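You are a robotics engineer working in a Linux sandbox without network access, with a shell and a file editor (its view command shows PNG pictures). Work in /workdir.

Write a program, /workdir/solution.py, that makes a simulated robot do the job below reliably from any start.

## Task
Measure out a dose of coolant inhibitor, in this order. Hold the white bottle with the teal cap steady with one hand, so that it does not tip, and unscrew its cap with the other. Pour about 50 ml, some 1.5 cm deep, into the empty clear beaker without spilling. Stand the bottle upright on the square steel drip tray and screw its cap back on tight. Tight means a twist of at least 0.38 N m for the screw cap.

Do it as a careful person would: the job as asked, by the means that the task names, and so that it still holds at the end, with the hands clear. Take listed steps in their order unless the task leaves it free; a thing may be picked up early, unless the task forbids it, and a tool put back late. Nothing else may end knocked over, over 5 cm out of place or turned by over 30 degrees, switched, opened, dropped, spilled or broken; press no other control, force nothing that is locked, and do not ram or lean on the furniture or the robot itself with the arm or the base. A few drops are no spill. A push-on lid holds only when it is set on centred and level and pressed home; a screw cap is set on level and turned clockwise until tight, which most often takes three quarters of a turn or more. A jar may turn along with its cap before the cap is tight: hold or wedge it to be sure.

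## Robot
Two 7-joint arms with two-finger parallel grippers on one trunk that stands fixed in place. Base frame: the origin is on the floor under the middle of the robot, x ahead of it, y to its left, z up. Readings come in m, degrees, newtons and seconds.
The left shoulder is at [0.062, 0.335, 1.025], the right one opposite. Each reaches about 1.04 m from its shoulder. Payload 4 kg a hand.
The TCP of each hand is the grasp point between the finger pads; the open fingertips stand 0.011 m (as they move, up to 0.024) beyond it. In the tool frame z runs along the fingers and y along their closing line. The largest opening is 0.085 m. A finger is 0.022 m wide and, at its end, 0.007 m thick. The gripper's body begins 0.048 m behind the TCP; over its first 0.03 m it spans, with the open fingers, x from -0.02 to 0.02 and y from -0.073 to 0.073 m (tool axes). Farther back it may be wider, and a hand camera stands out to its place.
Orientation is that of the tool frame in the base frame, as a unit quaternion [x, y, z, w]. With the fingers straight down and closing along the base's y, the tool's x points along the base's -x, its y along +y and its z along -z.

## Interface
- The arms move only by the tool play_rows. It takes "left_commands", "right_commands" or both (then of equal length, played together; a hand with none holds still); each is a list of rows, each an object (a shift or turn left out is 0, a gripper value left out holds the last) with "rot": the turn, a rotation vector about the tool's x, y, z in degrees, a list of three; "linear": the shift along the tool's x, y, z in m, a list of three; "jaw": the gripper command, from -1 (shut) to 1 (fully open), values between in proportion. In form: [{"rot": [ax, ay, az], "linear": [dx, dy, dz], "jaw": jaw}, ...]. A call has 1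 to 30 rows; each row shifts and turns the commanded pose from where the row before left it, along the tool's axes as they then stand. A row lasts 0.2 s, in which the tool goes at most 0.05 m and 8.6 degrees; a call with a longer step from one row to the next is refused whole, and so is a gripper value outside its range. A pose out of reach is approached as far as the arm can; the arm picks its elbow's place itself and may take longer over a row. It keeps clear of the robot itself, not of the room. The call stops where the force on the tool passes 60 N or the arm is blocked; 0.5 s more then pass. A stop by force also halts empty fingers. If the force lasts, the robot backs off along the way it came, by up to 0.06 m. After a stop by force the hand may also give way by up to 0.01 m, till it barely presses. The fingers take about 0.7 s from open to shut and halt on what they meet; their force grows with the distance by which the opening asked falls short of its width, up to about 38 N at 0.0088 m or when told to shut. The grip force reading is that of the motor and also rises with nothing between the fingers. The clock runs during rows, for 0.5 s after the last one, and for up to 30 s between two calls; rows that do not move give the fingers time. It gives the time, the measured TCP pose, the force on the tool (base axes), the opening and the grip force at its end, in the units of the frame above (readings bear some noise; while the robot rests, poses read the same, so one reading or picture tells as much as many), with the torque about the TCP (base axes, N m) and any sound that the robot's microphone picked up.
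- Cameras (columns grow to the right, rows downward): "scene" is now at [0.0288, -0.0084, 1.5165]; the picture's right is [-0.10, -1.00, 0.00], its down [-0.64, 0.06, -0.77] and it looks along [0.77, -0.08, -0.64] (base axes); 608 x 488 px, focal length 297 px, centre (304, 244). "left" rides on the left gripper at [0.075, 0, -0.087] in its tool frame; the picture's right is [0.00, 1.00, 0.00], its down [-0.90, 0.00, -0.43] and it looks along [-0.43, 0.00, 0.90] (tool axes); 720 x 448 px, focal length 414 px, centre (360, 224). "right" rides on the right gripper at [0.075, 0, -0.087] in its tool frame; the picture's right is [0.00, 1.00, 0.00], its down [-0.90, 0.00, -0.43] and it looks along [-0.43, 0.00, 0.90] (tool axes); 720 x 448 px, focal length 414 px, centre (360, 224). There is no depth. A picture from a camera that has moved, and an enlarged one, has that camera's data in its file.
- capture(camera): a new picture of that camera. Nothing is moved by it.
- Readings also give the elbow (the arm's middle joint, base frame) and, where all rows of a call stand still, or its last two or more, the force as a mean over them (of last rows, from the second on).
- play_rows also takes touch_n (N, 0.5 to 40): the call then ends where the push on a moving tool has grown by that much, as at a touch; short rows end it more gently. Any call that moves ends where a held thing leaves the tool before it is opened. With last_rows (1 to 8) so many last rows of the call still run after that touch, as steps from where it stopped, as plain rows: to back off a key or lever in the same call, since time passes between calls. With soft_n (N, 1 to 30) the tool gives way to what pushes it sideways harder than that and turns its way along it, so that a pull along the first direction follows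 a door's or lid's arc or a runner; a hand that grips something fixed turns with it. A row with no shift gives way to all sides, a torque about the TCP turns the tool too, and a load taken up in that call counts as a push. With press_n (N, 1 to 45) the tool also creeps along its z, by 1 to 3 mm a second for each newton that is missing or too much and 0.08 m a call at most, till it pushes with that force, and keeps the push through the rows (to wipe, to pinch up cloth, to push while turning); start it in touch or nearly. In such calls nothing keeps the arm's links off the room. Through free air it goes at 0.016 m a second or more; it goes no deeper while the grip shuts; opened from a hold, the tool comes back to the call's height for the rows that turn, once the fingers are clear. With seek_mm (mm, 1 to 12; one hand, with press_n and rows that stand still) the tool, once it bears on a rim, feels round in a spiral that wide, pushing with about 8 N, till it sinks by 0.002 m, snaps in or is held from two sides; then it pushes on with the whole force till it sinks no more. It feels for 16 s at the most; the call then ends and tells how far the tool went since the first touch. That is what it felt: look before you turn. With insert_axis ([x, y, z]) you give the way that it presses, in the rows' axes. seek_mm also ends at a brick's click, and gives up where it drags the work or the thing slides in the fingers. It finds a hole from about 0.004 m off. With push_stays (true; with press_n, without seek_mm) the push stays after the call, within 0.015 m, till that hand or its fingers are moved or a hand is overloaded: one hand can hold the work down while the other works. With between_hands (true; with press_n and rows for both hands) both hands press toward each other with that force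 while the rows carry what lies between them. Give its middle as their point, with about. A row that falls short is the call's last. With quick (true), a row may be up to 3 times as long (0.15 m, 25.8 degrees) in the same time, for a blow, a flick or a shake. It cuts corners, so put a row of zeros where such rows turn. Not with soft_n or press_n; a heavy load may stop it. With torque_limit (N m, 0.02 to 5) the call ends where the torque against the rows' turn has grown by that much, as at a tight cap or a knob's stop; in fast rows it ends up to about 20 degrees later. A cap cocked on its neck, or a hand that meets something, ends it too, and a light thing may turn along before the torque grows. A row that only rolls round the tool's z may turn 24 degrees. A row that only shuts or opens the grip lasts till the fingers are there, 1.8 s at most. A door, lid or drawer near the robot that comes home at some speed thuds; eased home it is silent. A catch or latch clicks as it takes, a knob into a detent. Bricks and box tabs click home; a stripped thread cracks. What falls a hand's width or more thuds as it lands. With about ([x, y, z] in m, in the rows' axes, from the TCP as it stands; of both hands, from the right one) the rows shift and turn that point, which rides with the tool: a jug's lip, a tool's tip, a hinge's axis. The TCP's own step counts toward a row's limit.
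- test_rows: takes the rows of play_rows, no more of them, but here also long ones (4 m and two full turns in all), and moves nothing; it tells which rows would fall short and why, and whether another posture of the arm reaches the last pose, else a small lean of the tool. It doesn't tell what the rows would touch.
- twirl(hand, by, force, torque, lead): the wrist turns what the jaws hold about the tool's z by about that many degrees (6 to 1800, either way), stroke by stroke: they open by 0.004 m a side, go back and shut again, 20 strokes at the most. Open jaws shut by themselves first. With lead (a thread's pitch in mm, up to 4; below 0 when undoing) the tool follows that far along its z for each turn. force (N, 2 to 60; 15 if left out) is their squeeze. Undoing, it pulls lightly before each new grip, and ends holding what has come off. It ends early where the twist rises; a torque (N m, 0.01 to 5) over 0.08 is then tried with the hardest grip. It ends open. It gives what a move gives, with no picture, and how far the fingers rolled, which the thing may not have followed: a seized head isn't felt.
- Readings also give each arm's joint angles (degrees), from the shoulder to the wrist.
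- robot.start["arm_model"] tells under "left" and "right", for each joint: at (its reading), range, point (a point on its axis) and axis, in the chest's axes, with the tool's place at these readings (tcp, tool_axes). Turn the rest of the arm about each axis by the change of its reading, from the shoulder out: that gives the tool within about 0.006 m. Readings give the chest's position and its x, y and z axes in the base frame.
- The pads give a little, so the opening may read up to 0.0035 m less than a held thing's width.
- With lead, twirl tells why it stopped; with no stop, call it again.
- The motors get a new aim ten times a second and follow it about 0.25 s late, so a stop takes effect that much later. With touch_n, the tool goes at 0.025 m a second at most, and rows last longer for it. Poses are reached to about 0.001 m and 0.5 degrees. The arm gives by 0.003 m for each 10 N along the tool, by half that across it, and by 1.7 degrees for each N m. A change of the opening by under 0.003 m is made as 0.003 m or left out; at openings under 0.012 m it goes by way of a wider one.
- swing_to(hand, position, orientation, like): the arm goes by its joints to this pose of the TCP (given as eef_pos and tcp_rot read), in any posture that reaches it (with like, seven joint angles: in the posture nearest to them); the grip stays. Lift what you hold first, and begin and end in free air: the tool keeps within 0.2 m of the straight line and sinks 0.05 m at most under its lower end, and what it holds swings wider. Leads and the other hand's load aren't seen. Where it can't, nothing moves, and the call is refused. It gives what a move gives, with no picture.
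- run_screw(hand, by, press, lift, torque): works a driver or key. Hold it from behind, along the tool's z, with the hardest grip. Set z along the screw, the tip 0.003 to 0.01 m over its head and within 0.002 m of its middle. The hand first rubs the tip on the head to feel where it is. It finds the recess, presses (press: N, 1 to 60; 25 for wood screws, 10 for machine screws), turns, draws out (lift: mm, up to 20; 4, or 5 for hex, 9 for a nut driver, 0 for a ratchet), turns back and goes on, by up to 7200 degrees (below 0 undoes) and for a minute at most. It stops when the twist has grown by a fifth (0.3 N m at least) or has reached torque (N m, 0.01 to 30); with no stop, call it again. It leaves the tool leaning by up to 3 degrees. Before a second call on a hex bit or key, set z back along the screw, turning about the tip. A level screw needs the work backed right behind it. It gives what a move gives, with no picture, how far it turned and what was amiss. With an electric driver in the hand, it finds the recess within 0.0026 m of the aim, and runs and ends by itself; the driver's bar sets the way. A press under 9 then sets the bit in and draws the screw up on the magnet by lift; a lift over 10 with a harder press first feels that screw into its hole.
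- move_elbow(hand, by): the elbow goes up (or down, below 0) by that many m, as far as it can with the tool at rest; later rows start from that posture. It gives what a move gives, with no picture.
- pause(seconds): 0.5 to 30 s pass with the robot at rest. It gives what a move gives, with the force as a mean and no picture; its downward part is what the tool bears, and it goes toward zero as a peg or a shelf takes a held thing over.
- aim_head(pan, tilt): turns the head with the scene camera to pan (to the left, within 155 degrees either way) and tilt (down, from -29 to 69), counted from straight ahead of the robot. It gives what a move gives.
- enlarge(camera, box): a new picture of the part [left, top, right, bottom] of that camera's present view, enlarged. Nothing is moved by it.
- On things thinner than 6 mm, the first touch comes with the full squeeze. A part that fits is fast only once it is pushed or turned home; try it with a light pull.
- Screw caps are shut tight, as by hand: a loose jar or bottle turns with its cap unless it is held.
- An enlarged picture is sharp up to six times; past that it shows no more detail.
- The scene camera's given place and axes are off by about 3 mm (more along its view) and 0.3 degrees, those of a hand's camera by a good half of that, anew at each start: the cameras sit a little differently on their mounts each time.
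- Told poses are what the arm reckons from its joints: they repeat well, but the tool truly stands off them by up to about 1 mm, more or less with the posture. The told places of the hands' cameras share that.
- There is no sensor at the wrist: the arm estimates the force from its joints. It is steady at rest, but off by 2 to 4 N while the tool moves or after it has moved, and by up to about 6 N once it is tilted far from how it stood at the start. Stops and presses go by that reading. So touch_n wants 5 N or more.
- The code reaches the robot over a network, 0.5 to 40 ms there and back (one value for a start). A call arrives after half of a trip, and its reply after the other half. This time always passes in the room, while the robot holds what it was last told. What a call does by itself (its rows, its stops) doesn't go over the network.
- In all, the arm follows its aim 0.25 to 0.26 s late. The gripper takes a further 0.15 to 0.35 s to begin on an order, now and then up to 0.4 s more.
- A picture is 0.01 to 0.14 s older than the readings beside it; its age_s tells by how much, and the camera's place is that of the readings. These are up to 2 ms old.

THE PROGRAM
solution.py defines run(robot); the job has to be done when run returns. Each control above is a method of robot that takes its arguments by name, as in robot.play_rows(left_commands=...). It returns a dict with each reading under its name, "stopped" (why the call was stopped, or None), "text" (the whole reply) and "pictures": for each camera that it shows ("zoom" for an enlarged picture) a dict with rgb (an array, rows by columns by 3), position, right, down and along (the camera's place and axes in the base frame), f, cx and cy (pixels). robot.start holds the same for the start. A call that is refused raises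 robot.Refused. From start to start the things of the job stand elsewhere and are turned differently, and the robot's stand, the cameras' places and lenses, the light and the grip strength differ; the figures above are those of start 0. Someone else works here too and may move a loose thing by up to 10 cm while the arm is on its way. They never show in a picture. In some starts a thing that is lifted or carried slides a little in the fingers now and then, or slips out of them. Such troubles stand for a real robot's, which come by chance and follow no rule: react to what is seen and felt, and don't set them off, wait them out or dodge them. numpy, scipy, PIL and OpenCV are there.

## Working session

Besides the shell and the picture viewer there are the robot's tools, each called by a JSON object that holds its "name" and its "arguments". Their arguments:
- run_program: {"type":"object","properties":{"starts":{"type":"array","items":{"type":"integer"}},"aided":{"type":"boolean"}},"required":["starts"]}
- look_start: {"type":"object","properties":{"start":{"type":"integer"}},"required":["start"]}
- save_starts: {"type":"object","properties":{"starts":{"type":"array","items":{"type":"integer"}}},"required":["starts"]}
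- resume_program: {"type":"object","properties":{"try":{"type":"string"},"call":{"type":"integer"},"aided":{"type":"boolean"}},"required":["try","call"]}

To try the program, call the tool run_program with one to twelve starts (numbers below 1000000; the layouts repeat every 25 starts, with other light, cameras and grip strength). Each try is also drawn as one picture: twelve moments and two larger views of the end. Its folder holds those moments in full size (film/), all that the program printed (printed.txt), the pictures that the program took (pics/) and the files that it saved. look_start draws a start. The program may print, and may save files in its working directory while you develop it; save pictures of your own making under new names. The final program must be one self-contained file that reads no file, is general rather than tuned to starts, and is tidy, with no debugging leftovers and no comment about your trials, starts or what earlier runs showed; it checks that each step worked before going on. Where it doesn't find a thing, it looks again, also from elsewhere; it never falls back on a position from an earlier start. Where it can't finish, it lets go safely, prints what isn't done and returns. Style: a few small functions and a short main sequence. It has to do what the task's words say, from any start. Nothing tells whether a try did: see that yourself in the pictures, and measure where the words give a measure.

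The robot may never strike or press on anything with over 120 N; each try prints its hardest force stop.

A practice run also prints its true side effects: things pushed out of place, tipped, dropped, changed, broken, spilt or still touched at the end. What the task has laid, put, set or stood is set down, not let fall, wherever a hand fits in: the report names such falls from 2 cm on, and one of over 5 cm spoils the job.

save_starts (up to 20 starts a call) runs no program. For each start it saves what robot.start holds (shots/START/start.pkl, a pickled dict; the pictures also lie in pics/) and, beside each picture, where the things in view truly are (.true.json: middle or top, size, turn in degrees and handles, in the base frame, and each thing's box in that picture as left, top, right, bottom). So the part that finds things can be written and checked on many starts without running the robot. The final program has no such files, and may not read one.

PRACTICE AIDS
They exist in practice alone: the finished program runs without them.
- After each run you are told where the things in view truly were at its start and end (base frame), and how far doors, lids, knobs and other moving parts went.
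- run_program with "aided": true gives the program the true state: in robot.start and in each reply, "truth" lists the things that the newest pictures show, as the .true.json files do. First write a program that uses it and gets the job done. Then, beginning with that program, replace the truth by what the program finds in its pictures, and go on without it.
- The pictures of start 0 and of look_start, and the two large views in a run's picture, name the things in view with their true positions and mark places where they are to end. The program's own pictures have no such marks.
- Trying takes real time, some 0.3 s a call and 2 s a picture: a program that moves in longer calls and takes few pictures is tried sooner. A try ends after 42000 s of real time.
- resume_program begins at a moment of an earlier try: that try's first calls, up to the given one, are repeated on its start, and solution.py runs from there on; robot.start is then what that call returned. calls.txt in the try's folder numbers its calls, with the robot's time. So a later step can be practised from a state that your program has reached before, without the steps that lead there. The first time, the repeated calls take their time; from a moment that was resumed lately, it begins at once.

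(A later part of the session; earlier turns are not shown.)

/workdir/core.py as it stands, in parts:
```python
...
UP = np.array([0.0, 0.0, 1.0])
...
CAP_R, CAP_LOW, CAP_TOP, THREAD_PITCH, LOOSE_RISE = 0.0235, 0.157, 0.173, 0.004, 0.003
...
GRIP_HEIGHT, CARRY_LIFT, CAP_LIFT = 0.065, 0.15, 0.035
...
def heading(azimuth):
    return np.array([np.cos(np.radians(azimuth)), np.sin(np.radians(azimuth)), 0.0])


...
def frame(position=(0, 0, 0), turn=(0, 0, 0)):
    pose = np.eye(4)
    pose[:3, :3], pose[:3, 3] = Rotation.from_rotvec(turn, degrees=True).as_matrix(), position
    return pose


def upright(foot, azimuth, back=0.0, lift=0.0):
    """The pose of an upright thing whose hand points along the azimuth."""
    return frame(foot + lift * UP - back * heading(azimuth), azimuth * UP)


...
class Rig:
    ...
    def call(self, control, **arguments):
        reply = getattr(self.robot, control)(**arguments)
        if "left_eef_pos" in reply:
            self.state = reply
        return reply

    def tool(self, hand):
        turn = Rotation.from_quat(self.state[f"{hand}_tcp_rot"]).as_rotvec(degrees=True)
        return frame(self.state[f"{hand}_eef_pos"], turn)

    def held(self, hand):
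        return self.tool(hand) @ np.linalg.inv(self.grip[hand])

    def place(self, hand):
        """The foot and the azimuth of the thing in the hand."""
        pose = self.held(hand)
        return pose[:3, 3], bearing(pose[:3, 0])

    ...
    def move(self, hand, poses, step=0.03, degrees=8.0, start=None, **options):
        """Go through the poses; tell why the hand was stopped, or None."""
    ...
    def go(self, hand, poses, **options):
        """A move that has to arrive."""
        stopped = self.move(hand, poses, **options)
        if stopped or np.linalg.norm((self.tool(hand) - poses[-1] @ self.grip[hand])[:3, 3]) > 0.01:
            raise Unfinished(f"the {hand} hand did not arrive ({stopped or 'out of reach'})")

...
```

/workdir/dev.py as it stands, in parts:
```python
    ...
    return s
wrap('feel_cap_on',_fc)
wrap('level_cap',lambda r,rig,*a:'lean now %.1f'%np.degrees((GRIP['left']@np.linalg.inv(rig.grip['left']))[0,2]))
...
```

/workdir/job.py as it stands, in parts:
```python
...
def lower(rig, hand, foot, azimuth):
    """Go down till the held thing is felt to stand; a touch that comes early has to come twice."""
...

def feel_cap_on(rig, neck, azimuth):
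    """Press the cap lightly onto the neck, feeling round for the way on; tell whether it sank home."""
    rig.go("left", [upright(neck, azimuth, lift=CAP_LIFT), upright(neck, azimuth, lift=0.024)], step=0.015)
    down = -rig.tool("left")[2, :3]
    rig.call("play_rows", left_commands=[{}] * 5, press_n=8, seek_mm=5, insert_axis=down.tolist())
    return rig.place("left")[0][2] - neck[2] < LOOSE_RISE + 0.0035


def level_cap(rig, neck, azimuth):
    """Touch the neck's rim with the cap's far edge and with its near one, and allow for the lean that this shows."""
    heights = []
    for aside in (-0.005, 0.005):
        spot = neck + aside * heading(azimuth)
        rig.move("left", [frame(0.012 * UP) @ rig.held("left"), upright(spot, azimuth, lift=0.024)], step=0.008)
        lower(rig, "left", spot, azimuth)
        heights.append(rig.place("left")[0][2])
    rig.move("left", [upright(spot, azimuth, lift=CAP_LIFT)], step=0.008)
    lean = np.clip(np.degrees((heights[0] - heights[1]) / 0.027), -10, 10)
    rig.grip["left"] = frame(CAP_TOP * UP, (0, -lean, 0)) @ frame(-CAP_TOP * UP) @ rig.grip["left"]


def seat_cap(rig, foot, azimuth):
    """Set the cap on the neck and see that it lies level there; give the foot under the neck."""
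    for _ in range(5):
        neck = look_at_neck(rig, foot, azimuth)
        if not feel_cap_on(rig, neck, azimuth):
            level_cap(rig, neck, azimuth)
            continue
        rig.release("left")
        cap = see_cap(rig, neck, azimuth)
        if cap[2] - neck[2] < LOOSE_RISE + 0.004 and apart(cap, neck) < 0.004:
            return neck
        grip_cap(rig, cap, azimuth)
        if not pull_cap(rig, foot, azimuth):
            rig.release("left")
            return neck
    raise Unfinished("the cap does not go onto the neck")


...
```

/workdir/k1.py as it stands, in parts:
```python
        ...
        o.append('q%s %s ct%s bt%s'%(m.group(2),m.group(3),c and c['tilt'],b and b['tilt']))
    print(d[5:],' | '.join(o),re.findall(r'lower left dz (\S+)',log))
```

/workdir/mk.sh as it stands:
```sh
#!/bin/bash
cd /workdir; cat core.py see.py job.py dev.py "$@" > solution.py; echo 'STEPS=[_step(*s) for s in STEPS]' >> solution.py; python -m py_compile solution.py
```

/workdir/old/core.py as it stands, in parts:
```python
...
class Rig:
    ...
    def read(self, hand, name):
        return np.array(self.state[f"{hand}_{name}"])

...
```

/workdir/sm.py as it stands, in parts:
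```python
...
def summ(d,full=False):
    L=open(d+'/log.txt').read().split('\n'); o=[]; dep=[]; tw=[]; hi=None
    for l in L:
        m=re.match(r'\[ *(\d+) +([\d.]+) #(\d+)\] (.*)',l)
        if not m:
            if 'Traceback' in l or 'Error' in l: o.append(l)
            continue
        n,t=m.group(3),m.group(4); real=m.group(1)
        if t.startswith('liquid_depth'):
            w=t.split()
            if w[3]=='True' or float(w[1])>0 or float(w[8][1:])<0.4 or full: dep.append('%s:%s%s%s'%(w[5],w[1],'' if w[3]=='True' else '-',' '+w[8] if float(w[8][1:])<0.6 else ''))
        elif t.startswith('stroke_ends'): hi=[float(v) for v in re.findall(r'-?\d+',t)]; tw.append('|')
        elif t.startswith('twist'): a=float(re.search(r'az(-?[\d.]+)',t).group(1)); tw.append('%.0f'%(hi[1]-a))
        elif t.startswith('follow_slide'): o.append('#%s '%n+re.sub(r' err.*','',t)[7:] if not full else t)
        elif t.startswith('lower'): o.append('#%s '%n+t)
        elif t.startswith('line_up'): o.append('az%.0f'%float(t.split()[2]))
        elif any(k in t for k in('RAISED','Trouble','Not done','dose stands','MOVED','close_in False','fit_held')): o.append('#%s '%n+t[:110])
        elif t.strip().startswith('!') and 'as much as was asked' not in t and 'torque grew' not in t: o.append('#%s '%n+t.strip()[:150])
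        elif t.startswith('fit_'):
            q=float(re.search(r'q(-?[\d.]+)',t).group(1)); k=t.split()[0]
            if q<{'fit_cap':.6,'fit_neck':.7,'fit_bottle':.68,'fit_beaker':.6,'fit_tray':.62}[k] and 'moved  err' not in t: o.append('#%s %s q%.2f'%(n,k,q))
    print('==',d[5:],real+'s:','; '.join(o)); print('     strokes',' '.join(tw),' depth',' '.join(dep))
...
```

{"name": "run_program", "arguments": {"starts": [20,1,17,16,4,12,18,6], "aided": true}}

```text
start 20: the program ran to its end; ended at 236 s after 114 calls; force stops 0; side effects: none; picture: runs/019_start20/film.png
truly, at the start (base frame, m): inhibitor bottle middle [0.756, 0.174, 0.945], turned 171.0 degrees; clean beaker middle [0.742, 0.004, 0.908], turned -131.0 degrees; drip tray top [0.642, 0.377, 0.867], turned 172.0 degrees
truly, at the end (base frame, m): inhibitor bottle middle [0.755, 0.174, 0.945], turned 172.0 degrees; clean beaker middle [0.742, 0.004, 0.908], turned -131.0 degrees; drip tray top [0.642, 0.377, 0.867], turned 172.0 degrees; insulated screwdriver middle [0.85, -0.601, 0.874], turned -90.0 degrees; drip tray middle [0.642, 0.377, 0.869], turned 172.0 degrees; terminal block middle [0.93, -0.6, 0.882], turned -90.0 degrees
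truly, parts that move: relay tester volts dial turns from 0 (shut) to 140 (open) degrees: 0 at the start, 0 to 0 on the way, 0 at the end; relay tester power switch turns from 0 (shut) to 50 (open) degrees: -0 at the start, -0 to -0 on the way, -0 at the end; relay tester test button slides from 0 (shut) to 4 (open) mm: -0 at the start, -0 to -0 on the way, -0 at the end

start 1: the program ran to its end; ended at 274 s after 155 calls; force stops 0; side effects: none; picture: runs/019_start1/film.png
truly, at the start (base frame, m): inhibitor bottle middle [0.669, -0.032, 0.945], turned -91.0 degrees; clean beaker middle [0.665, -0.196, 0.908], turned 174.0 degrees; drip tray top [0.682, 0.278, 0.867], turned -19.0 degrees; screw cap middle [0.669, -0.032, 1.025], turned -91.0 degrees
truly, at the end (base frame, m): inhibitor bottle middle [0.668, -0.033, 0.945], turned -94.0 degrees; clean beaker middle [0.665, -0.196, 0.908], turned 174.0 degrees; drip tray top [0.682, 0.278, 0.867], turned -19.0 degrees; insulated screwdriver middle [0.85, -0.551, 0.874], turned -90.0 degrees; terminal block middle [0.93, -0.55, 0.882], turned -90.0 degrees; picking bin middle [0.823, -0.3, 0.895], turned -90.0 degrees
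truly, parts that move: fuse tester power switch turns from 0 (shut) to 50 (open) degrees: -0 at the start, -0 to -0 on the way, -0 at the end; relay tester test button slides from 0 (shut) to 4 (open) mm: -0 at the start, -0 to -0 on the way, -0 at the end; relay tester volts dial turns from 0 (shut) to 140 (open) degrees: 0 at the start, 0 to 0 on the way, 0 at the end; fuse tester test button slides from 0 (shut) to 4 (open) mm: -0 at the start, -0 to -0 on the way, -0 at the end

start 17: the program ran to its end; ended at 201 s after 102 calls; force stops 0; side effects: none; picture: runs/019_start17/film.png
truly, at the start (base frame, m): inhibitor bottle middle [0.619, 0.198, 0.945], turned 136.0 degrees; clean beaker middle [0.604, -0.262, 0.908], turned 114.0 degrees; drip tray top [0.673, 0.482, 0.867], turned -133.0 degrees; screw cap middle [0.619, 0.198, 1.025], turned 136.0 degrees
truly, at the end (base frame, m): inhibitor bottle middle [0.619, 0.199, 0.945], turned 137.0 degrees; clean beaker middle [0.604, -0.262, 0.908], turned 114.0 degrees; drip tray top [0.673, 0.482, 0.867], turned -133.0 degrees; insulated screwdriver middle [0.85, -0.551, 0.874], turned -90.0 degrees; screw cap middle [0.619, 0.199, 1.028], turned 59.0 degrees; drip tray middle [0.673, 0.482, 0.869], turned -133.0 degrees; terminal block middle [0.93, -0.55, 0.882], turned -90.0 degrees
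truly, parts that move: relay tester volts dial turns from 0 (shut) to 140 (open) degrees: 0 at the start, 0 to 0 on the way, 0 at the end; relay tester power switch turns from 0 (shut) to 50 (open) degrees: -0 at the start, -0 to -0 on the way, -0 at the end; relay tester test button slides from 0 (shut) to 4 (open) mm: -0 at the start, -0 to -0 on the way, -0 at the end

start 16: the program ran to its end; ended at 347 s after 182 calls; force stops 0; side effects: none; picture: runs/019_start16/film.png
truly, at the start (base frame, m): inhibitor bottle middle [0.649, 0.076, 0.945], turned -93.0 degrees; clean beaker middle [0.715, -0.207, 0.908], turned 143.0 degrees; screw cap middle [0.649, 0.076, 1.025], turned -93.0 degrees
truly, at the end (base frame, m): inhibitor bottle middle [0.651, 0.073, 0.945], turned -108.0 degrees; clean beaker middle [0.715, -0.207, 0.908], turned 143.0 degrees; drip tray top [0.728, 0.398, 0.867], turned -71.0 degrees; insulated screwdriver middle [0.9, -0.601, 0.874], turned -90.0 degrees
truly, parts that move: relay tester volts dial turns from 0 (shut) to 140 (open) degrees: 0 at the start, 0 to 0 on the way, 0 at the end; relay tester test button slides from 0 (shut) to 4 (open) mm: -0 at the start, -0 to -0 on the way, -0 at the end; relay tester power switch turns from 0 (shut) to 50 (open) degrees: -0 at the start, -0 to -0 on the way, -0 at the end

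start 4: the program ran to its end; ended at 138 s after 74 calls; force stops 0; side effects: none; picture: runs/019_start4/film.png
truly, at the start (base frame, m): inhibitor bottle middle [0.656, 0.005, 0.945], turned 46.0 degrees; clean beaker middle [0.778, -0.108, 0.908], turned -144.0 degrees; drip tray top [0.74, 0.333, 0.867], turned 34.0 degrees; screw cap middle [0.656, 0.005, 1.025], turned 46.0 degrees
truly, at the end (base frame, m): inhibitor bottle middle [0.656, 0.005, 0.945], turned 45.0 degrees; clean beaker middle [0.778, -0.108, 0.908], turned -144.0 degrees; drip tray top [0.74, 0.333, 0.867], turned 34.0 degrees; insulated screwdriver middle [0.9, -0.551, 0.874], turned -90.0 degrees
truly, parts that move: relay tester test button slides from 0 (shut) to 4 (open) mm: -0 at the start, -0 to -0 on the way, -0 at the end

start 12: the program ran to its end; ended at 135 s after 77 calls; force stops 0; side effects: none; picture: runs/019_start12/film.png
truly, at the start (base frame, m): inhibitor bottle middle [0.752, -0.122, 0.945], turned 6.0 degrees; clean beaker middle [0.871, -0.066, 0.908], turned -141.0 degrees; drip tray top [0.79, 0.182, 0.867], turned 113.0 degrees; screw cap middle [0.752, -0.122, 1.025], turned 6.0 degrees
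truly, at the end (base frame, m): inhibitor bottle middle [0.698, 0.027, 0.945], turned 20.0 degrees; clean beaker middle [0.871, -0.066, 0.908], turned -141.0 degrees; drip tray top [0.79, 0.182, 0.867], turned 113.0 degrees
truly, parts that move: fuse tester power switch turns from 0 (shut) to 50 (open) degrees: -0 at the start, -0 to -0 on the way, -0 at the end; relay tester test button slides from 0 (shut) to 4 (open) mm: -0 at the start, -0 to -0 on the way, -0 at the end; fuse tester test button slides from 0 (shut) to 4 (open) mm: -0 at the start, -0 to -0 on the way, -0 at the end; relay tester volts dial turns from 0 (shut) to 140 (open) degrees: 0 at the start, 0 to 0 on the way, 0 at the end

start 18: the program ran to its end; ended at 148 s after 79 calls; force stops 0; side effects: none; picture: runs/019_start18/film.png
truly, at the start (base frame, m): inhibitor bottle middle [0.708, -0.103, 0.945], turned -77.0 degrees; clean beaker middle [0.712, -0.215, 0.908], turned 104.0 degrees; drip tray top [0.648, 0.206, 0.867], turned -52.0 degrees; screw cap middle [0.708, -0.103, 1.025], turned -77.0 degrees
truly, at the end (base frame, m): inhibitor bottle middle [0.68, 0.022, 0.945], turned -7.0 degrees; clean beaker middle [0.712, -0.215, 0.908], turned 104.0 degrees; drip tray top [0.648, 0.206, 0.867], turned -52.0 degrees; insulated screwdriver middle [0.85, -0.551, 0.874], turned -90.0 degrees; terminal block middle [0.93, -0.55, 0.882], turned -90.0 degrees
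truly, parts that move: fuse tester power switch turns from 0 (shut) to 50 (open) degrees: -0 at the start, -0 to -0 on the way, -0 at the end; relay tester test button slides from 0 (shut) to 4 (open) mm: -0 at the start, -0 to -0 on the way, -0 at the end; fuse tester test button slides from 0 (shut) to 4 (open) mm: -0 at the start, -0 to -0 on the way, -0 at the end; relay tester volts dial turns from 0 (shut) to 140 (open) degrees: 0 at the start, 0 to 0 on the way, 0 at the end; relay tester power switch turns from 0 (shut) to 50 (open) degrees: -0 at the start, -0 to -0 on the way, -0 at the end

start 6: the program ran to its end; ended at 301 s after 177 calls; force stops 0; side effects: none; picture: runs/019_start6/film.png
truly, at the start (base frame, m): inhibitor bottle middle [0.741, -0.204, 0.945], turned 84.0 degrees; clean beaker middle [0.767, -0.401, 0.908], turned -95.0 degrees; drip tray top [0.676, 0.173, 0.867], turned -170.0 degrees; screw cap middle [0.741, -0.204, 1.025], turned 84.0 degrees
truly, at the end (base frame, m): inhibitor bottle middle [0.669, 0.008, 0.945], turned 96.0 degrees; clean beaker middle [0.767, -0.401, 0.908], turned -95.0 degrees; drip tray top [0.676, 0.173, 0.867], turned -170.0 degrees; insulated screwdriver middle [0.85, -0.651, 0.874], turned -90.0 degrees; picking bin middle [0.91, -0.462, 0.895], turned -90.0 degrees
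truly, parts that move: fuse tester power switch turns from 0 (shut) to 50 (open) degrees: -0 at the start, -0 to -0 on the way, -0 at the end; fuse tester test button slides from 0 (shut) to 4 (open) mm: -0 at the start, -0 to -0 on the way, -0 at the end; relay tester test button slides from 0 (shut) to 4 (open) mm: -0 at the start, -0 to -0 on the way, -0 at the end; relay tester volts dial turns from 0 (shut) to 140 (open) degrees: 0 at the start, 0 to 0 on the way, 0 at the end; relay tester power switch turns from 0 (shut) to 50 (open) degrees: -0 at the start, -0 to -0 on the way, -0 at the end
```

```bash
cd /workdir; for s in 20 1 17 16 4 12 18 6; do echo == $s; sed -n '/== unscrew/,$p' runs/019_start$s/log.txt | grep -E "TRY|feel_cap|level_cap|lower|RAISED|Trouble|heard|pull_cap|Error" | sed -E 's/^\[[^#]*(#[0-9]+)\] /\1 /; s/yaw [^ ]* //; s/ bz.*//; s/lower left //; s/feel_cap_on //' | cut -c1-160 | tr '\n' ';' | sed 's/#[0-9]* TRY/\n  TRY/g'; echo; done
```

```text
== 20
#42 pull_cap True;
  TRY lean 0;#52 True [4.9, -0.6, 0.3] cap-b [1.0, 1.0, 3.0] tilt 1/1;#62 pull_cap True;
  TRY lean -6;#67 False [0.6, 0.0, 9.8] cap-b [-1.0, -1.0, 13.0] tilt 5/1;#70 dz 11.5;#73 dz 13.8;#74 level_cap lean now 1.3;#79 True [2.6, 1.9, -0.3] cap-b [2.0, 2.0, 3.0] tilt 2/2;#89 pull_cap True;
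  TRY lean 6;#94 False [6.0, -0.0, 9.6] cap-b [4.0, 2.0, 11.0] tilt 10/1;#97 dz 18.0;#100 dz 11.7;#101 level_cap lean now 3.6;#106 True [3.7, 2.8, 0.0] cap-b [3.0, 2.0, 3.0] tilt 2/2;#108 seat_cap RAISED Unfinished('the left hand did not arrive (out of reach)');#108 Trouble: the left hand did not arrive (out of reach).;
== 1
#42 pull_cap True;
  TRY lean 0;#52 True [1.8, 2.1, 0.6] cap-b [1.0, 1.0, 3.0] tilt 1/1;#62 pull_cap True;
  TRY lean -6;#67 False [-2.8, 0.9, 6.3] cap-b [-1.0, 2.0, 10.0] tilt 5/1;#70 dz 13.0;#73 dz 14.8;#74 level_cap lean now 2.1;#79 True [0.0, -0.1, 0.5] cap-b [0.0, 1.0, 3.0] tilt 0/0;#89 pull_cap True;
  TRY lean 6;#94 True [5.4, 0.8, 3.4] cap-b [0.0, 0.0, 5.0] tilt 4/0;#104 pull_cap True;
  TRY lean -9;#109 False [1.4, -0.8, 6.5] cap-b [-3.0, 0.0, 9.0] tilt 10/0;#112 dz 11.8;#115 dz 16.2;#116 level_cap lean now -0.6;#121 True [4.0, 0.9, 1.2] cap-b [1.0, 1.0, 4.0] tilt 1/1;#131 pull_cap True;
  TRY lean 9;#136 False [3.1, 0.9, 10.2] cap-b [3.0, 1.0, 10.0] tilt 11/0;#139 dz 19.8;#142 dz 14.5;#143 level_cap lean now 0.9;#148 True [-1.5, 2.2, 0.5] cap-b [0.0, 1.0, 4.0] tilt 1/1;#150 seat_cap RAISED Unfinished('the left hand did not arrive (out of reach)');#150 Trouble: the left hand did not arrive (out of reach).;
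== 17
#43 pull_cap True;
  TRY lean 0;#53 True [-1.0, 3.6, 2.5] cap-b [-1.0, 1.0, 3.0] tilt 1/1;#63 pull_cap True;
  TRY lean 6;#68 False [3.0, 3.9, 3.8] cap-b [0.0, 1.0, 5.0] tilt 5/0;#71 dz 17.5;#74 dz 14.0;#75 level_cap lean now 1.5;#80 True [1.3, 0.6, 0.9] cap-b [1.0, 0.0, 4.0] tilt 0/1;#90 pull_cap True;
  TRY lean -6;#95 True [-0.7, 2.9, 0.9] cap-b [1.0, 2.0, 3.0] tilt 1/1;#97 seat_cap RAISED Unfinished('the left hand did not arrive (out of reach)');#97 Trouble: the left hand did not arrive (out of reach).;
== 16
#42 pull_cap True;
  TRY lean 0;#52 True [0.7, 0.8, -0.7] cap-b [1.0, 0.0, 4.0] tilt 1/1;#62 pull_cap True;
  TRY lean -6;#67 True [2.3, -5.1, -0.1] cap-b [-1.0, -1.0, 5.0] tilt 7/0;#77 pull_cap True;
  TRY lean 6;#82 True [7.9, -0.0, 2.5] cap-b [1.0, 0.0, 5.0] tilt 5/1;#92 pull_cap True;
  TRY lean -9;#97 False [-3.7, -2.0, 6.8] cap-b [-4.0, -3.0, 11.0] tilt 10/0;#100 dz 4.3;#103 dz 13.9;#104 level_cap lean now -0.8;#109 True [3.8, 0.5, -1.0] cap-b [1.0, 0.0, 4.0] tilt 0/0;#119 pull_cap True;
  TRY lean 9;#124 False [4.7, -3.3, 8.4] cap-b [2.0, 2.0, 11.0] tilt 9/0;#127 dz 17.3;#130 dz 12.9;#131 level_cap lean now 0.5;#136 True [2.7, -0.4, -1.6] cap-b [-1.0, 0.0, 3.0] tilt 0/0;#146 pull_cap True;#153 True [3.2, 0.3, -0.7] cap-b [2.0, 1.0, 3.0] tilt 1/1;
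== 4
#42 pull_cap True;
  TRY lean 0;#52 True [2.9, 1.2, 0.3] cap-b [1.0, 0.0, 4.0] tilt 1/1;#62 pull_cap True;
  TRY lean -6;#67 True [-0.2, 1.9, -0.5] cap-b [0.0, 1.0, 4.0] tilt 1/1;#69 seat_cap RAISED Unfinished('the left hand did not arrive (out of reach)');#69 Trouble: the left hand did not arrive (out of reach).;
== 12
#60 pull_cap True;
  TRY lean 0;#70 True [1.3, 2.9, 1.4] cap-b [1.0, 1.0, 4.0] tilt 1/1;#72 seat_cap RAISED Unfinished('the left hand did not arrive (out of reach)');#72 Trouble: the left hand did not arrive (out of reach).;
== 18
#62 pull_cap True;
  TRY lean 0;#72 True [-1.5, 2.3, 0.9] cap-b [0.0, 1.0, 4.0] tilt 1/1;#74 seat_cap RAISED Unfinished('the left hand did not arrive (out of reach)');#74 Trouble: the left hand did not arrive (out of reach).;
== 6
#64 pull_cap True;
  TRY lean 0;#74 True [-2.2, -0.3, 0.7] cap-b [1.0, 0.0, 3.0] tilt 0/0;#84 pull_cap True;
  TRY lean 6;#89 False [5.5, 0.9, 3.6] cap-b [1.0, -1.0, 5.0] tilt 4/1;#92 dz 16.7;#95 dz 13.8;#96 level_cap lean now 0.7;#101 True [0.6, 0.5, 1.5] cap-b [1.0, -1.0, 4.0] tilt 1/1;#111 pull_cap True;
  TRY lean -6;#116 True [1.1, -0.2, 1.8] cap-b [0.0, 0.0, 5.0] tilt 5/0;#126 pull_cap True;
  TRY lean 9;#131 False [9.3, 0.7, 11.6] cap-b [4.0, 4.0, 12.0] tilt 9/1;#134 dz 16.0;#137 dz 14.3;#138 level_cap lean now -5.1;#143 True [4.4, 1.2, 2.1] cap-b [0.0, 0.0, 4.0] tilt 3/0;#153 pull_cap True;
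  TRY lean -9;#158 False [0.1, -1.6, 7.2] cap-b [-3.0, -1.0, 11.0] tilt 10/0;#161 dz 10.9;#164 dz 16.1;#165 level_cap lean now -1.1;#170 True [2.9, 1.2, 0.3] cap-b [1.0, 1.0, 4.0] tilt 1/1;#172 seat_cap RAISED Unfinished('the left hand did not arrive (out of reach)');#172 Trouble: the left hand did not arrive (out of reach).;
```

```bash
cd /workdir; sed -n '/== experiment/,$p' runs/019_start12/log.txt | cut -c1-260; sed -n '66,77p' runs/019_start12/calls.txt; sed -n '/== experiment/,$p' runs/019_start4/log.txt | cut -c1-220; grep "time_s: " runs/018_start20/log.txt | head -1 | cut -c 900-3000
```

```text
[ 196  89.7 #63] == experiment
[ 196  89.7 #64] stroke_ends [-74.  22.]
[ 205  94.0 #65] TRY lean 0
[ 209  95.3 #67] fit_cap [644.0, 7.0, 895.0] q0.80 moved [0.1, 0.9, 0.1] err [0.3, -0.0, 0.2]
[ 209  95.3 #67] fit_neck [698.0, 28.0, 860.0] q0.94 moved [-2.5, -2.0, 0.0] err [-0.4, -0.3, 0.0]
[ 256 116.0 #70] feel_cap_on True [1.3, 2.9, 1.4] cap-b [1.0, 1.0, 4.0] yaw -53.0/20.0 tilt 1/1 bz 0.86
[ 263 119.3 #72] seat_cap RAISED Unfinished('the left hand did not arrive (out of reach)')
[ 263 119.3 #72] Trouble: the left hand did not arrive (out of reach).
[ 263 119.3 #72] Not done: experiment, screw.
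66 95.3 s play_rows
67 95.3 s capture
68 97.7 s play_rows
69 116.0 s play_rows
70 116.0 s capture
71 118.2 s play_rows
72 119.3 s play_rows
73 120.7 s play_rows
74 125.8 s play_rows
75 126.9 s play_rows
76 129.3 s play_rows
77 134.6 s play_rows
[ 159  74.8 #45] == experiment
[ 160  74.8 #46] stroke_ends [-77.  19.]
[ 170  79.2 #47] TRY lean 0
[ 174  80.5 #49] fit_cap [597.0, -18.0, 900.0] q0.86 moved [0.4, -0.8, 2.7] err [0.0, 0.8, 1.7]
[ 174  80.5 #49] fit_neck [656.0, 6.0, 860.0] q0.98 moved [2.5, 4.5, 0.0] err [-0.6, 1.0, 0.0]
[ 189  87.3 #51]    ! play_rows stopped in row 5 (left hand): it sank and bears again, or is held from two sides; the commanded pose is now th []
[ 190  87.3 #52] feel_cap_on True [2.9, 1.2, 0.3] cap-b [1.0, 0.0, 4.0] yaw -30.0/45.0 tilt 1/1 bz 0.86
[ 195  89.6 #55] fit_cap [657.0, 6.0, 864.0] q0.84 moved [0.5, -0.1, 3.9] err [-0.1, 0.9, 0.9]
[ 195  89.6 #56] seat_cap l [657.3, 5.4, 895.3] az18.8 F[1.0, 0.5, -0.2] T[0.02, 0.15, 0.03] w0.0680 q[37, 40, -6, 53, 30, 73, -65] | R F[1.9, 0.4, -1.5] T[-0.05, 0.58, 0.52]
          cap-b [1.0, 0.0, 4.0] yaw -30.0/45.0 tilt 1/1 bz 0.86
[ 199  91.4 #58] fit_cap [657.0, 6.0, 863.0] q0.86 moved [0.5, 0.1, 3.4] err [-0.1, 1.1, 0.4]
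[ 214  98.8 #62] pull_cap True
[ 214  98.8 #62] TRY lean -6
[ 218  99.8 #64] fit_cap [598.0, -16.0, 898.0] q0.90 moved [0.3, 0.4, 2.2] err [-0.5, 1.0, -0.1]
[ 218  99.8 #64] fit_neck [657.0, 6.0, 860.0] q0.97 moved [2.6, 4.6, 0.0] err [0.5, 1.1, 0.0]
[ 266 120.0 #67] feel_cap_on True [-0.2, 1.9, -0.5] cap-b [0.0, 1.0, 4.0] yaw -31.0/45.0 tilt 1/1 bz 0.86
[ 273 123.2 #69] seat_cap RAISED Unfinished('the left hand did not arrive (out of reach)')
[ 273 123.2 #69] Trouble: the left hand did not arrive (out of reach).
[ 273 123.2 #69] Not done: experiment, screw.
 0.0001, 1.0249] / chest axes: [[1.0, 0.0, 0.0002], [0.0, 1.0, ['stopped', 'text', 'time_s', 'left_eef_pos', 'left_tcp_rot', 'left_force', 'left_mean force', 'left_torque', 'left_gripper_width', 'left_grip_force', 'left_joint angles', 'left_elbow', 'right_eef_pos', 'right_tcp_rot', 'right_force', 'right_mean force', 'right_torque', 'right_gripper_width', 'right_grip_force', 'right_joint angles', 'right_elbow', "left joints allow a turn about the tool's z of", 'the left tool went since the first touch', 'chest position', 'chest axes', 'head pan, tilt', 'truth', 'pictures']
```

```bash
cd /workdir; python - <<'EOF'
s=open('job.py').read()
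a=s.index('def feel_cap_on('); b=s.index('def seat_cap(')
s=s[:a]+'''def feel_cap_on(rig, neck, azimuth):
    """Lower the cap onto the neck, feeling round for the way on if it meets the rim; tell whether it sank home."""
    def home():
        return rig.place("left")[0][2] - neck[2] < LOOSE_RISE + 0.004
    rig.go("left", [upright(neck, azimuth, lift=CAP_LIFT), upright(neck, azimuth, lift=0.024)], step=0.015)
    lower(rig, "left", neck + LOOSE_RISE * UP, azimuth)
    if home():
        return True
    down = -rig.tool("left")[2, :3]
    found = rig.call("play_rows", left_commands=[{}] * 5, press_n=8, seek_mm=5, insert_axis=down.tolist())["stopped"]
    return bool(found) and home()


def level_cap(rig, neck, azimuth):
    """Touch the neck's rim with the cap's far edge and with its near one, and allow for the lean that this shows."""
    heights = []
    rig.move("left", [frame(0.018 * UP) @ rig.held("left")], step=0.008)
    for aside in (-0.005, 0.005):
        spot = neck + aside * heading(azimuth)
        rig.go("left", [upright(spot, azimuth, lift=0.026)], step=0.008)
        lower(rig, "left", spot, azimuth)
        heights.append(rig.place("left")[0][2])
        rig.go("left", [upright(spot, azimuth, lift=CAP_LIFT)], step=0.008)
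    lean = np.clip(np.degrees((heights[0] - heights[1]) / 0.027), -10, 10)
    rig.grip["left"] = frame(CAP_TOP * UP, (0, -lean, 0)) @ frame(-CAP_TOP * UP) @ rig.grip["left"]


'''+s[b:]
open('job.py','w').write(s)
m=open('sm.py').read()
a=m.index("        if t.startswith('liquid_depth')"); b=m.index("        elif t.startswith('stroke_ends')")
m=m[:a]+'''        if t.startswith('gauge'):
            w=t.split()
            if w[3]=='True' or float(w[1])>0 or float(w[6][1:])<0.4 or full: dep.append('%s@%s:%s%s%s'%(w[5],m.group(2)[-4:],w[1],'' if w[3]=='True' else '-',' '+w[6] if float(w[6][1:])<0.45 else ''))
        elif t.startswith(('feel_cap_on','level_cap','pull_cap False')): o.append('#%s '%n+re.sub(r'yaw \\S+ | bz.*','',t))
'''+m[b:]
m=m.replace("'torque grew' not in t","'torque grew' not in t and 'it sank' not in t")
open('sm.py','w').write(m)
EOF
./mk.sh
```

```text
(no output)
```

{"name": "run_program", "arguments": {"starts": [50,52,54,55,56,57,58,59,60,61,62,63], "aided": true}}

```text
start 50: the program ran to its end; ended at 271 s after 240 calls; force stops 0; side effects: none; picture: runs/020_start50/film.png
truly, at the start (base frame, m): inhibitor bottle middle [0.718, -0.195, 0.945], turned -144.0 degrees; clean beaker middle [0.711, -0.304, 0.908], turned -146.0 degrees; drip tray top [0.646, 0.204, 0.867], turned 15.0 degrees; screw cap middle [0.718, -0.195, 1.025], turned -144.0 degrees; drip tray middle [0.646, 0.204, 0.869], turned 15.0 degrees
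truly, at the end (base frame, m): inhibitor bottle middle [0.622, 0.184, 0.953], turned -72.0 degrees; clean beaker middle [0.711, -0.304, 0.908], turned -146.0 degrees; drip tray top [0.646, 0.204, 0.867], turned 15.0 degrees; insulated screwdriver middle [0.85, -0.601, 0.874], turned -90.0 degrees; screw cap middle [0.622, 0.184, 1.033], turned -57.0 degrees; terminal block middle [0.93, -0.6, 0.882], turned -90.0 degrees
truly, parts that move: fuse tester power switch turns from 0 (shut) to 50 (open) degrees: -0 at the start, -0 to -0 on the way, -0 at the end; fuse tester test button slides from 0 (shut) to 4 (open) mm: -0 at the start, -0 to -0 on the way, -0 at the end; relay tester test button slides from 0 (shut) to 4 (open) mm: -0 at the start, -0 to -0 on the way, -0 at the end; relay tester volts dial turns from 0 (shut) to 140 (open) degrees: 0 at the start, 0 to 0 on the way, 0 at the end; relay tester power switch turns from 0 (shut) to 50 (open) degrees: -0 at the start, -0 to -0 on the way, -0 at the end; marker printer power switch turns from 0 (shut) to 50 (open) degrees: -0 at the start, -0 to -0 on the way, -0 at the end; marker printer print button slides from 0 (shut) to 4 (open) mm: -0 at the start, -0 to -0 on the way, -0 at the end

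start 52: the program ran to its end; ended at 208 s after 182 calls; force stops 0; side effects: none; picture: runs/020_start52/film.png
truly, at the start (base frame, m): inhibitor bottle middle [0.646, -0.027, 0.945], turned -105.0 degrees; clean beaker middle [0.702, -0.312, 0.908], turned -56.0 degrees; drip tray top [0.66, 0.339, 0.867], turned -67.0 degrees; screw cap middle [0.646, -0.027, 1.025], turned -105.0 degrees
truly, at the end (base frame, m): inhibitor bottle middle [0.644, 0.317, 0.953], turned -92.0 degrees; clean beaker middle [0.702, -0.312, 0.908], turned -56.0 degrees; drip tray top [0.66, 0.339, 0.867], turned -67.0 degrees; screw cap middle [0.644, 0.317, 1.033], turned -63.0 degrees; insulated screwdriver middle [0.85, -0.601, 0.874], turned -90.0 degrees; drip tray middle [0.66, 0.339, 0.869], turned -67.0 degrees; terminal block middle [0.93, -0.6, 0.882], turned -90.0 degrees
truly, parts that move: relay tester test button slides from 0 (shut) to 4 (open) mm: -0 at the start, -0 to -0 on the way, -0 at the end; relay tester volts dial turns from 0 (shut) to 140 (open) degrees: 0 at the start, 0 to 0 on the way, 0 at the end; relay tester power switch turns from 0 (shut) to 50 (open) degrees: -0 at the start, -0 to -0 on the way, -0 at the end; fuse tester power switch turns from 0 (shut) to 50 (open) degrees: -0 at the start, -0 to -0 on the way, -0 at the end; fuse tester test button slides from 0 (shut) to 4 (open) mm: -0 at the start, -0 to -0 on the way, -0 at the end; marker printer power switch turns from 0 (shut) to 50 (open) degrees: -0 at the start, -0 to -0 on the way, -0 at the end; marker printer print button slides from 0 (shut) to 4 (open) mm: -0 at the start, -0 to -0 on the way, -0 at the end

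start 54: the program ran to its end; ended at 207 s after 199 calls; force stops 0; side effects: none; picture: runs/020_start54/film.png
truly, at the start (base frame, m): inhibitor bottle middle [0.656, 0.005, 0.945], turned 46.0 degrees; clean beaker middle [0.778, -0.108, 0.908], turned -144.0 degrees; drip tray top [0.74, 0.333, 0.867], turned 34.0 degrees; screw cap middle [0.656, 0.005, 1.025], turned 46.0 degrees
truly, at the end (base frame, m): inhibitor bottle middle [0.714, 0.307, 0.953], turned 55.0 degrees; clean beaker middle [0.778, -0.108, 0.908], turned -144.0 degrees; drip tray top [0.74, 0.333, 0.867], turned 34.0 degrees; screw cap middle [0.714, 0.307, 1.033], turned 83.0 degrees; insulated screwdriver middle [0.9, -0.551, 0.874], turned -90.0 degrees
truly, parts that move: relay tester test button slides from 0 (shut) to 4 (open) mm: -0 at the start, -0 to -0 on the way, -0 at the end; fuse tester power switch turns from 0 (shut) to 50 (open) degrees: -0 at the start, -0 to -0 on the way, -0 at the end; fuse tester test button slides from 0 (shut) to 4 (open) mm: -0 at the start, -0 to -0 on the way, -0 at the end; marker printer power switch turns from 0 (shut) to 50 (open) degrees: -0 at the start, -0 to -0 on the way, -0 at the end; relay tester power switch turns from 0 (shut) to 50 (open) degrees: -0 at the start, -0 to -0 on the way, -0 at the end; relay tester volts dial turns from 0 (shut) to 140 (open) degrees: 0 at the start, 0 to 0 on the way, 0 at the end

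start 55: the program ran to its end; ended at 227 s after 201 calls; force stops 0; side effects: none; picture: runs/020_start55/film.png
truly, at the start (base frame, m): inhibitor bottle middle [0.761, -0.105, 0.945], turned -154.0 degrees; clean beaker middle [0.71, -0.479, 0.908], turned 91.0 degrees; drip tray top [0.659, 0.185, 0.867], turned -46.0 degrees; screw cap middle [0.761, -0.105, 1.025], turned -154.0 degrees; drip tray middle [0.659, 0.185, 0.869], turned -46.0 degrees
truly, at the end (base frame, m): inhibitor bottle middle [0.636, 0.159, 0.953], turned -128.0 degrees; clean beaker middle [0.71, -0.479, 0.908], turned 91.0 degrees; drip tray top [0.659, 0.185, 0.867], turned -46.0 degrees; insulated screwdriver middle [0.85, -0.601, 0.874], turned -90.0 degrees; screw cap middle [0.636, 0.159, 1.033], turned -112.0 degrees; terminal block middle [0.93, -0.6, 0.882], turned -90.0 degrees
truly, parts that move: fuse tester power switch turns from 0 (shut) to 50 (open) degrees: -0 at the start, -0 to -0 on the way, -0 at the end; fuse tester test button slides from 0 (shut) to 4 (open) mm: -0 at the start, -0 to -0 on the way, -0 at the end; relay tester test button slides from 0 (shut) to 4 (open) mm: -0 at the start, -0 to -0 on the way, -0 at the end; relay tester volts dial turns from 0 (shut) to 140 (open) degrees: 0 at the start, 0 to 0 on the way, 0 at the end; relay tester power switch turns from 0 (shut) to 50 (open) degrees: -0 at the start, -0 to -0 on the way, -0 at the end; marker printer power switch turns from 0 (shut) to 50 (open) degrees: -0 at the start, -0 to -0 on the way, -0 at the end; marker printer print button slides from 0 (shut) to 4 (open) mm: -0 at the start, -0 to -0 on the way, -0 at the end

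start 56: the program ran to its end; ended at 233 s after 211 calls; force stops 0; side effects: none; picture: runs/020_start56/film.png
truly, at the start (base frame, m): inhibitor bottle middle [0.741, -0.204, 0.945], turned 84.0 degrees; clean beaker middle [0.767, -0.401, 0.908], turned -95.0 degrees; drip tray top [0.676, 0.173, 0.867], turned -170.0 degrees; drip tray middle [0.676, 0.173, 0.869], turned -170.0 degrees
truly, at the end (base frame, m): inhibitor bottle middle [0.647, 0.159, 0.953], turned 103.0 degrees; clean beaker middle [0.767, -0.401, 0.908], turned -95.0 degrees; drip tray top [0.676, 0.173, 0.867], turned -170.0 degrees; insulated screwdriver middle [0.85, -0.651, 0.874], turned -90.0 degrees; picking bin middle [0.91, -0.462, 0.895], turned -90.0 degrees; screw cap middle [0.647, 0.159, 1.033], turned 119.0 degrees; terminal block middle [0.93, -0.65, 0.882], turned -90.0 degrees
truly, parts that move: fuse tester power switch turns from 0 (shut) to 50 (open) degrees: -0 at the start, -0 to -0 on the way, -0 at the end; fuse tester test button slides from 0 (shut) to 4 (open) mm: -0 at the start, -0 to -0 on the way, -0 at the end; relay tester test button slides from 0 (shut) to 4 (open) mm: -0 at the start, -0 to -0 on the way, -0 at the end; relay tester volts dial turns from 0 (shut) to 140 (open) degrees: 0 at the start, 0 to 0 on the way, 0 at the end; relay tester power switch turns from 0 (shut) to 50 (open) degrees: -0 at the start, -0 to -0 on the way, -0 at the end; marker printer power switch turns from 0 (shut) to 50 (open) degrees: -0 at the start, -0 to -0 on the way, -0 at the end; marker printer print button slides from 0 (shut) to 4 (open) mm: -0 at the start, -0 to -0 on the way, -0 at the end

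start 57: the program ran to its end; ended at 148 s after 99 calls; force stops 0; side effects: none; picture: runs/020_start57/film.png
truly, at the start (base frame, m): inhibitor bottle middle [0.66, -0.143, 0.945], turned -85.0 degrees; clean beaker middle [0.767, -0.024, 0.908], turned -160.0 degrees; drip tray top [0.707, 0.169, 0.867], turned 121.0 degrees; screw cap middle [0.66, -0.143, 1.025], turned -85.0 degrees
truly, at the end (base frame, m): inhibitor bottle middle [0.664, -0.099, 0.945], turned -97.0 degrees; clean beaker middle [0.767, -0.024, 0.908], turned -160.0 degrees; drip tray top [0.707, 0.169, 0.867], turned 121.0 degrees; screw cap middle [0.664, -0.099, 1.025], turned -79.0 degrees; fuse middle [0.92, -0.031, 0.876], turned -90.0 degrees; drip tray middle [0.707, 0.169, 0.869], turned 121.0 degrees; picking bin middle [0.96, -0.211, 0.895], turned -90.0 degrees; insulated screwdriver middle [0.9, -0.601, 0.874], turned -90.0 degrees; fuse middle [0.99, -0.031, 0.874], turned -90.0 degrees; relay middle [0.95, 0.13, 0.887], turned -74.0 degrees
truly, parts that move: fuse tester power switch turns from 0 (shut) to 50 (open) degrees: -0 at the start, -0 to -0 on the way, -0 at the end

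start 58: the program ran to its end; ended at 222 s after 206 calls; force stops 0; side effects: none; picture: runs/020_start58/film.png
truly, at the start (base frame, m): inhibitor bottle middle [0.684, -0.185, 0.945], turned -56.0 degrees; clean beaker middle [0.582, -0.308, 0.908], turned 91.0 degrees; drip tray top [0.652, 0.088, 0.867], turned 132.0 degrees; screw cap middle [0.684, -0.185, 1.025], turned -56.0 degrees; drip tray middle [0.652, 0.088, 0.869], turned 132.0 degrees
truly, at the end (base frame, m): inhibitor bottle middle [0.618, 0.064, 0.953], turned -4.0 degrees; clean beaker middle [0.582, -0.308, 0.908], turned 91.0 degrees; drip tray top [0.652, 0.088, 0.867], turned 132.0 degrees; insulated screwdriver middle [0.85, -0.651, 0.874], turned -90.0 degrees
truly, parts that move: fuse tester power switch turns from 0 (shut) to 50 (open) degrees: -0 at the start, -0 to -0 on the way, -0 at the end; relay tester test button slides from 0 (shut) to 4 (open) mm: -0 at the start, -0 to -0 on the way, -0 at the end; relay tester volts dial turns from 0 (shut) to 140 (open) degrees: 0 at the start, 0 to 0 on the way, 0 at the end; relay tester power switch turns from 0 (shut) to 50 (open) degrees: -0 at the start, -0 to -0 on the way, -0 at the end

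start 59: the program ran to its end; ended at 225 s after 214 calls; force stops 0; side effects: none; picture: runs/020_start59/film.png
truly, at the start (base frame, m): inhibitor bottle middle [0.825, 0.032, 0.945], turned -174.0 degrees; clean beaker middle [0.733, -0.325, 0.908], turned -10.0 degrees; drip tray top [0.699, 0.237, 0.867], turned -167.0 degrees
truly, at the end (base frame, m): inhibitor bottle middle [0.678, 0.211, 0.953], turned -159.0 degrees; clean beaker middle [0.733, -0.325, 0.908], turned -10.0 degrees; drip tray top [0.699, 0.237, 0.867], turned -167.0 degrees; screw cap middle [0.678, 0.211, 1.033], turned -137.0 degrees; insulated screwdriver middle [0.9, -0.551, 0.874], turned -90.0 degrees
truly, parts that move: relay tester test button slides from 0 (shut) to 4 (open) mm: -0 at the start, -0 to -0 on the way, -0 at the end; fuse tester power switch turns from 0 (shut) to 50 (open) degrees: -0 at the start, -0 to -0 on the way, -0 at the end; relay tester volts dial turns from 0 (shut) to 140 (open) degrees: 0 at the start, 0 to 0 on the way, 0 at the end; fuse tester test button slides from 0 (shut) to 4 (open) mm: -0 at the start, -0 to -0 on the way, -0 at the end; relay tester power switch turns from 0 (shut) to 50 (open) degrees: -0 at the start, -0 to -0 on the way, -0 at the end; marker printer power switch turns from 0 (shut) to 50 (open) degrees: -0 at the start, -0 to -0 on the way, -0 at the end; marker printer print button slides from 0 (shut) to 4 (open) mm: -0 at the start, -0 to -0 on the way, -0 at the end

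start 60: the program ran to its end; ended at 219 s after 199 calls; force stops 0; side effects: none; picture: runs/020_start60/film.png
truly, at the start (base frame, m): inhibitor bottle middle [0.758, -0.074, 0.945], turned -13.0 degrees; clean beaker middle [0.634, -0.321, 0.908], turned -81.0 degrees; drip tray top [0.709, 0.302, 0.867], turned -16.0 degrees; screw cap middle [0.758, -0.074, 1.025], turned -13.0 degrees
truly, at the end (base frame, m): inhibitor bottle middle [0.686, 0.277, 0.953], turned 6.0 degrees; clean beaker middle [0.634, -0.321, 0.908], turned -81.0 degrees; drip tray top [0.709, 0.302, 0.867], turned -16.0 degrees; screw cap middle [0.686, 0.277, 1.033], turned 31.0 degrees; insulated screwdriver middle [0.9, -0.601, 0.874], turned -90.0 degrees
truly, parts that move: fuse tester power switch turns from 0 (shut) to 50 (open) degrees: -0 at the start, -0 to -0 on the way, -0 at the end; relay tester test button slides from 0 (shut) to 4 (open) mm: -0 at the start, -0 to -0 on the way, -0 at the end; relay tester volts dial turns from 0 (shut) to 140 (open) degrees: 0 at the start, 0 to 0 on the way, 0 at the end; fuse tester test button slides from 0 (shut) to 4 (open) mm: -0 at the start, -0 to -0 on the way, -0 at the end; relay tester power switch turns from 0 (shut) to 50 (open) degrees: -0 at the start, -0 to -0 on the way, -0 at the end

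start 61: the program ran to its end; ended at 241 s after 210 calls; force stops 0; side effects: none; picture: runs/020_start61/film.png
truly, at the start (base frame, m): inhibitor bottle middle [0.813, 0.005, 0.945], turned -30.0 degrees; clean beaker middle [0.789, -0.14, 0.908], turned 161.0 degrees; drip tray top [0.776, 0.387, 0.867], turned 112.0 degrees
truly, at the end (base frame, m): inhibitor bottle middle [0.755, 0.359, 0.953], turned 6.0 degrees; clean beaker middle [0.789, -0.14, 0.908], turned 161.0 degrees; drip tray top [0.776, 0.387, 0.867], turned 112.0 degrees; screw cap middle [0.755, 0.359, 1.033], turned 41.0 degrees; insulated screwdriver middle [0.9, -0.601, 0.874], turned -90.0 degrees
truly, parts that move: relay tester test button slides from 0 (shut) to 4 (open) mm: -0 at the start, -0 to -0 on the way, -0 at the end; relay tester volts dial turns from 0 (shut) to 140 (open) degrees: 0 at the start, 0 to 0 on the way, 0 at the end; relay tester power switch turns from 0 (shut) to 50 (open) degrees: -0 at the start, -0 to -0 on the way, -0 at the end; fuse tester power switch turns from 0 (shut) to 50 (open) degrees: -0 at the start, -0 to -0 on the way, -0 at the end; fuse tester test button slides from 0 (shut) to 4 (open) mm: -0 at the start, -0 to -0 on the way, -0 at the end; marker printer power switch turns from 0 (shut) to 50 (open) degrees: -0 at the start, -0 to -0 on the way, -0 at the end; lug press ram slides from 0 (shut) to 80 (open) mm: -0 at the start, -0 to -0 on the way, -0 at the end

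start 62: the program ran to its end; ended at 217 s after 211 calls; force stops 0; side effects: none; picture: runs/020_start62/film.png
truly, at the start (base frame, m): inhibitor bottle middle [0.752, -0.122, 0.945], turned 6.0 degrees; clean beaker middle [0.871, -0.066, 0.908], turned -141.0 degrees; drip tray top [0.79, 0.182, 0.867], turned 113.0 degrees
truly, at the end (base frame, m): inhibitor bottle middle [0.763, 0.161, 0.953], turned 21.0 degrees; clean beaker middle [0.871, -0.066, 0.908], turned -141.0 degrees; drip tray top [0.79, 0.182, 0.867], turned 113.0 degrees
truly, parts that move: fuse tester power switch turns from 0 (shut) to 50 (open) degrees: -0 at the start, -0 to -0 on the way, -0 at the end; relay tester test button slides from 0 (shut) to 4 (open) mm: -0 at the start, -0 to -0 on the way, -0 at the end; fuse tester test button slides from 0 (shut) to 4 (open) mm: -0 at the start, -0 to -0 on the way, -0 at the end; relay tester volts dial turns from 0 (shut) to 140 (open) degrees: 0 at the start, 0 to 0 on the way, 0 at the end; relay tester power switch turns from 0 (shut) to 50 (open) degrees: -0 at the start, -0 to -0 on the way, -0 at the end

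start 63: the program ran to its end; ended at 257 s after 230 calls; force stops 0; side effects: none; picture: runs/020_start63/film.png
truly, at the start (base frame, m): inhibitor bottle middle [0.708, 0.03, 0.945], turned -85.0 degrees; clean beaker middle [0.715, -0.139, 0.908], turned -69.0 degrees; drip tray top [0.761, 0.27, 0.867], turned -32.0 degrees; screw cap middle [0.708, 0.03, 1.025], turned -85.0 degrees
truly, at the end (base frame, m): inhibitor bottle middle [0.737, 0.243, 0.953], turned -77.0 degrees; clean beaker middle [0.715, -0.139, 0.908], turned -69.0 degrees; drip tray top [0.761, 0.27, 0.867], turned -32.0 degrees; screw cap middle [0.737, 0.243, 1.033], turned -54.0 degrees
truly, parts that move: relay tester test button slides from 0 (shut) to 4 (open) mm: -0 at the start, -0 to -0 on the way, -0 at the end; relay tester volts dial turns from 0 (shut) to 140 (open) degrees: 0 at the start, 0 to 0 on the way, 0 at the end; relay tester power switch turns from 0 (shut) to 50 (open) degrees: -0 at the start, -0 to -0 on the way, -0 at the end; fuse tester power switch turns from 0 (shut) to 50 (open) degrees: -0 at the start, -0 to -0 on the way, -0 at the end
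```

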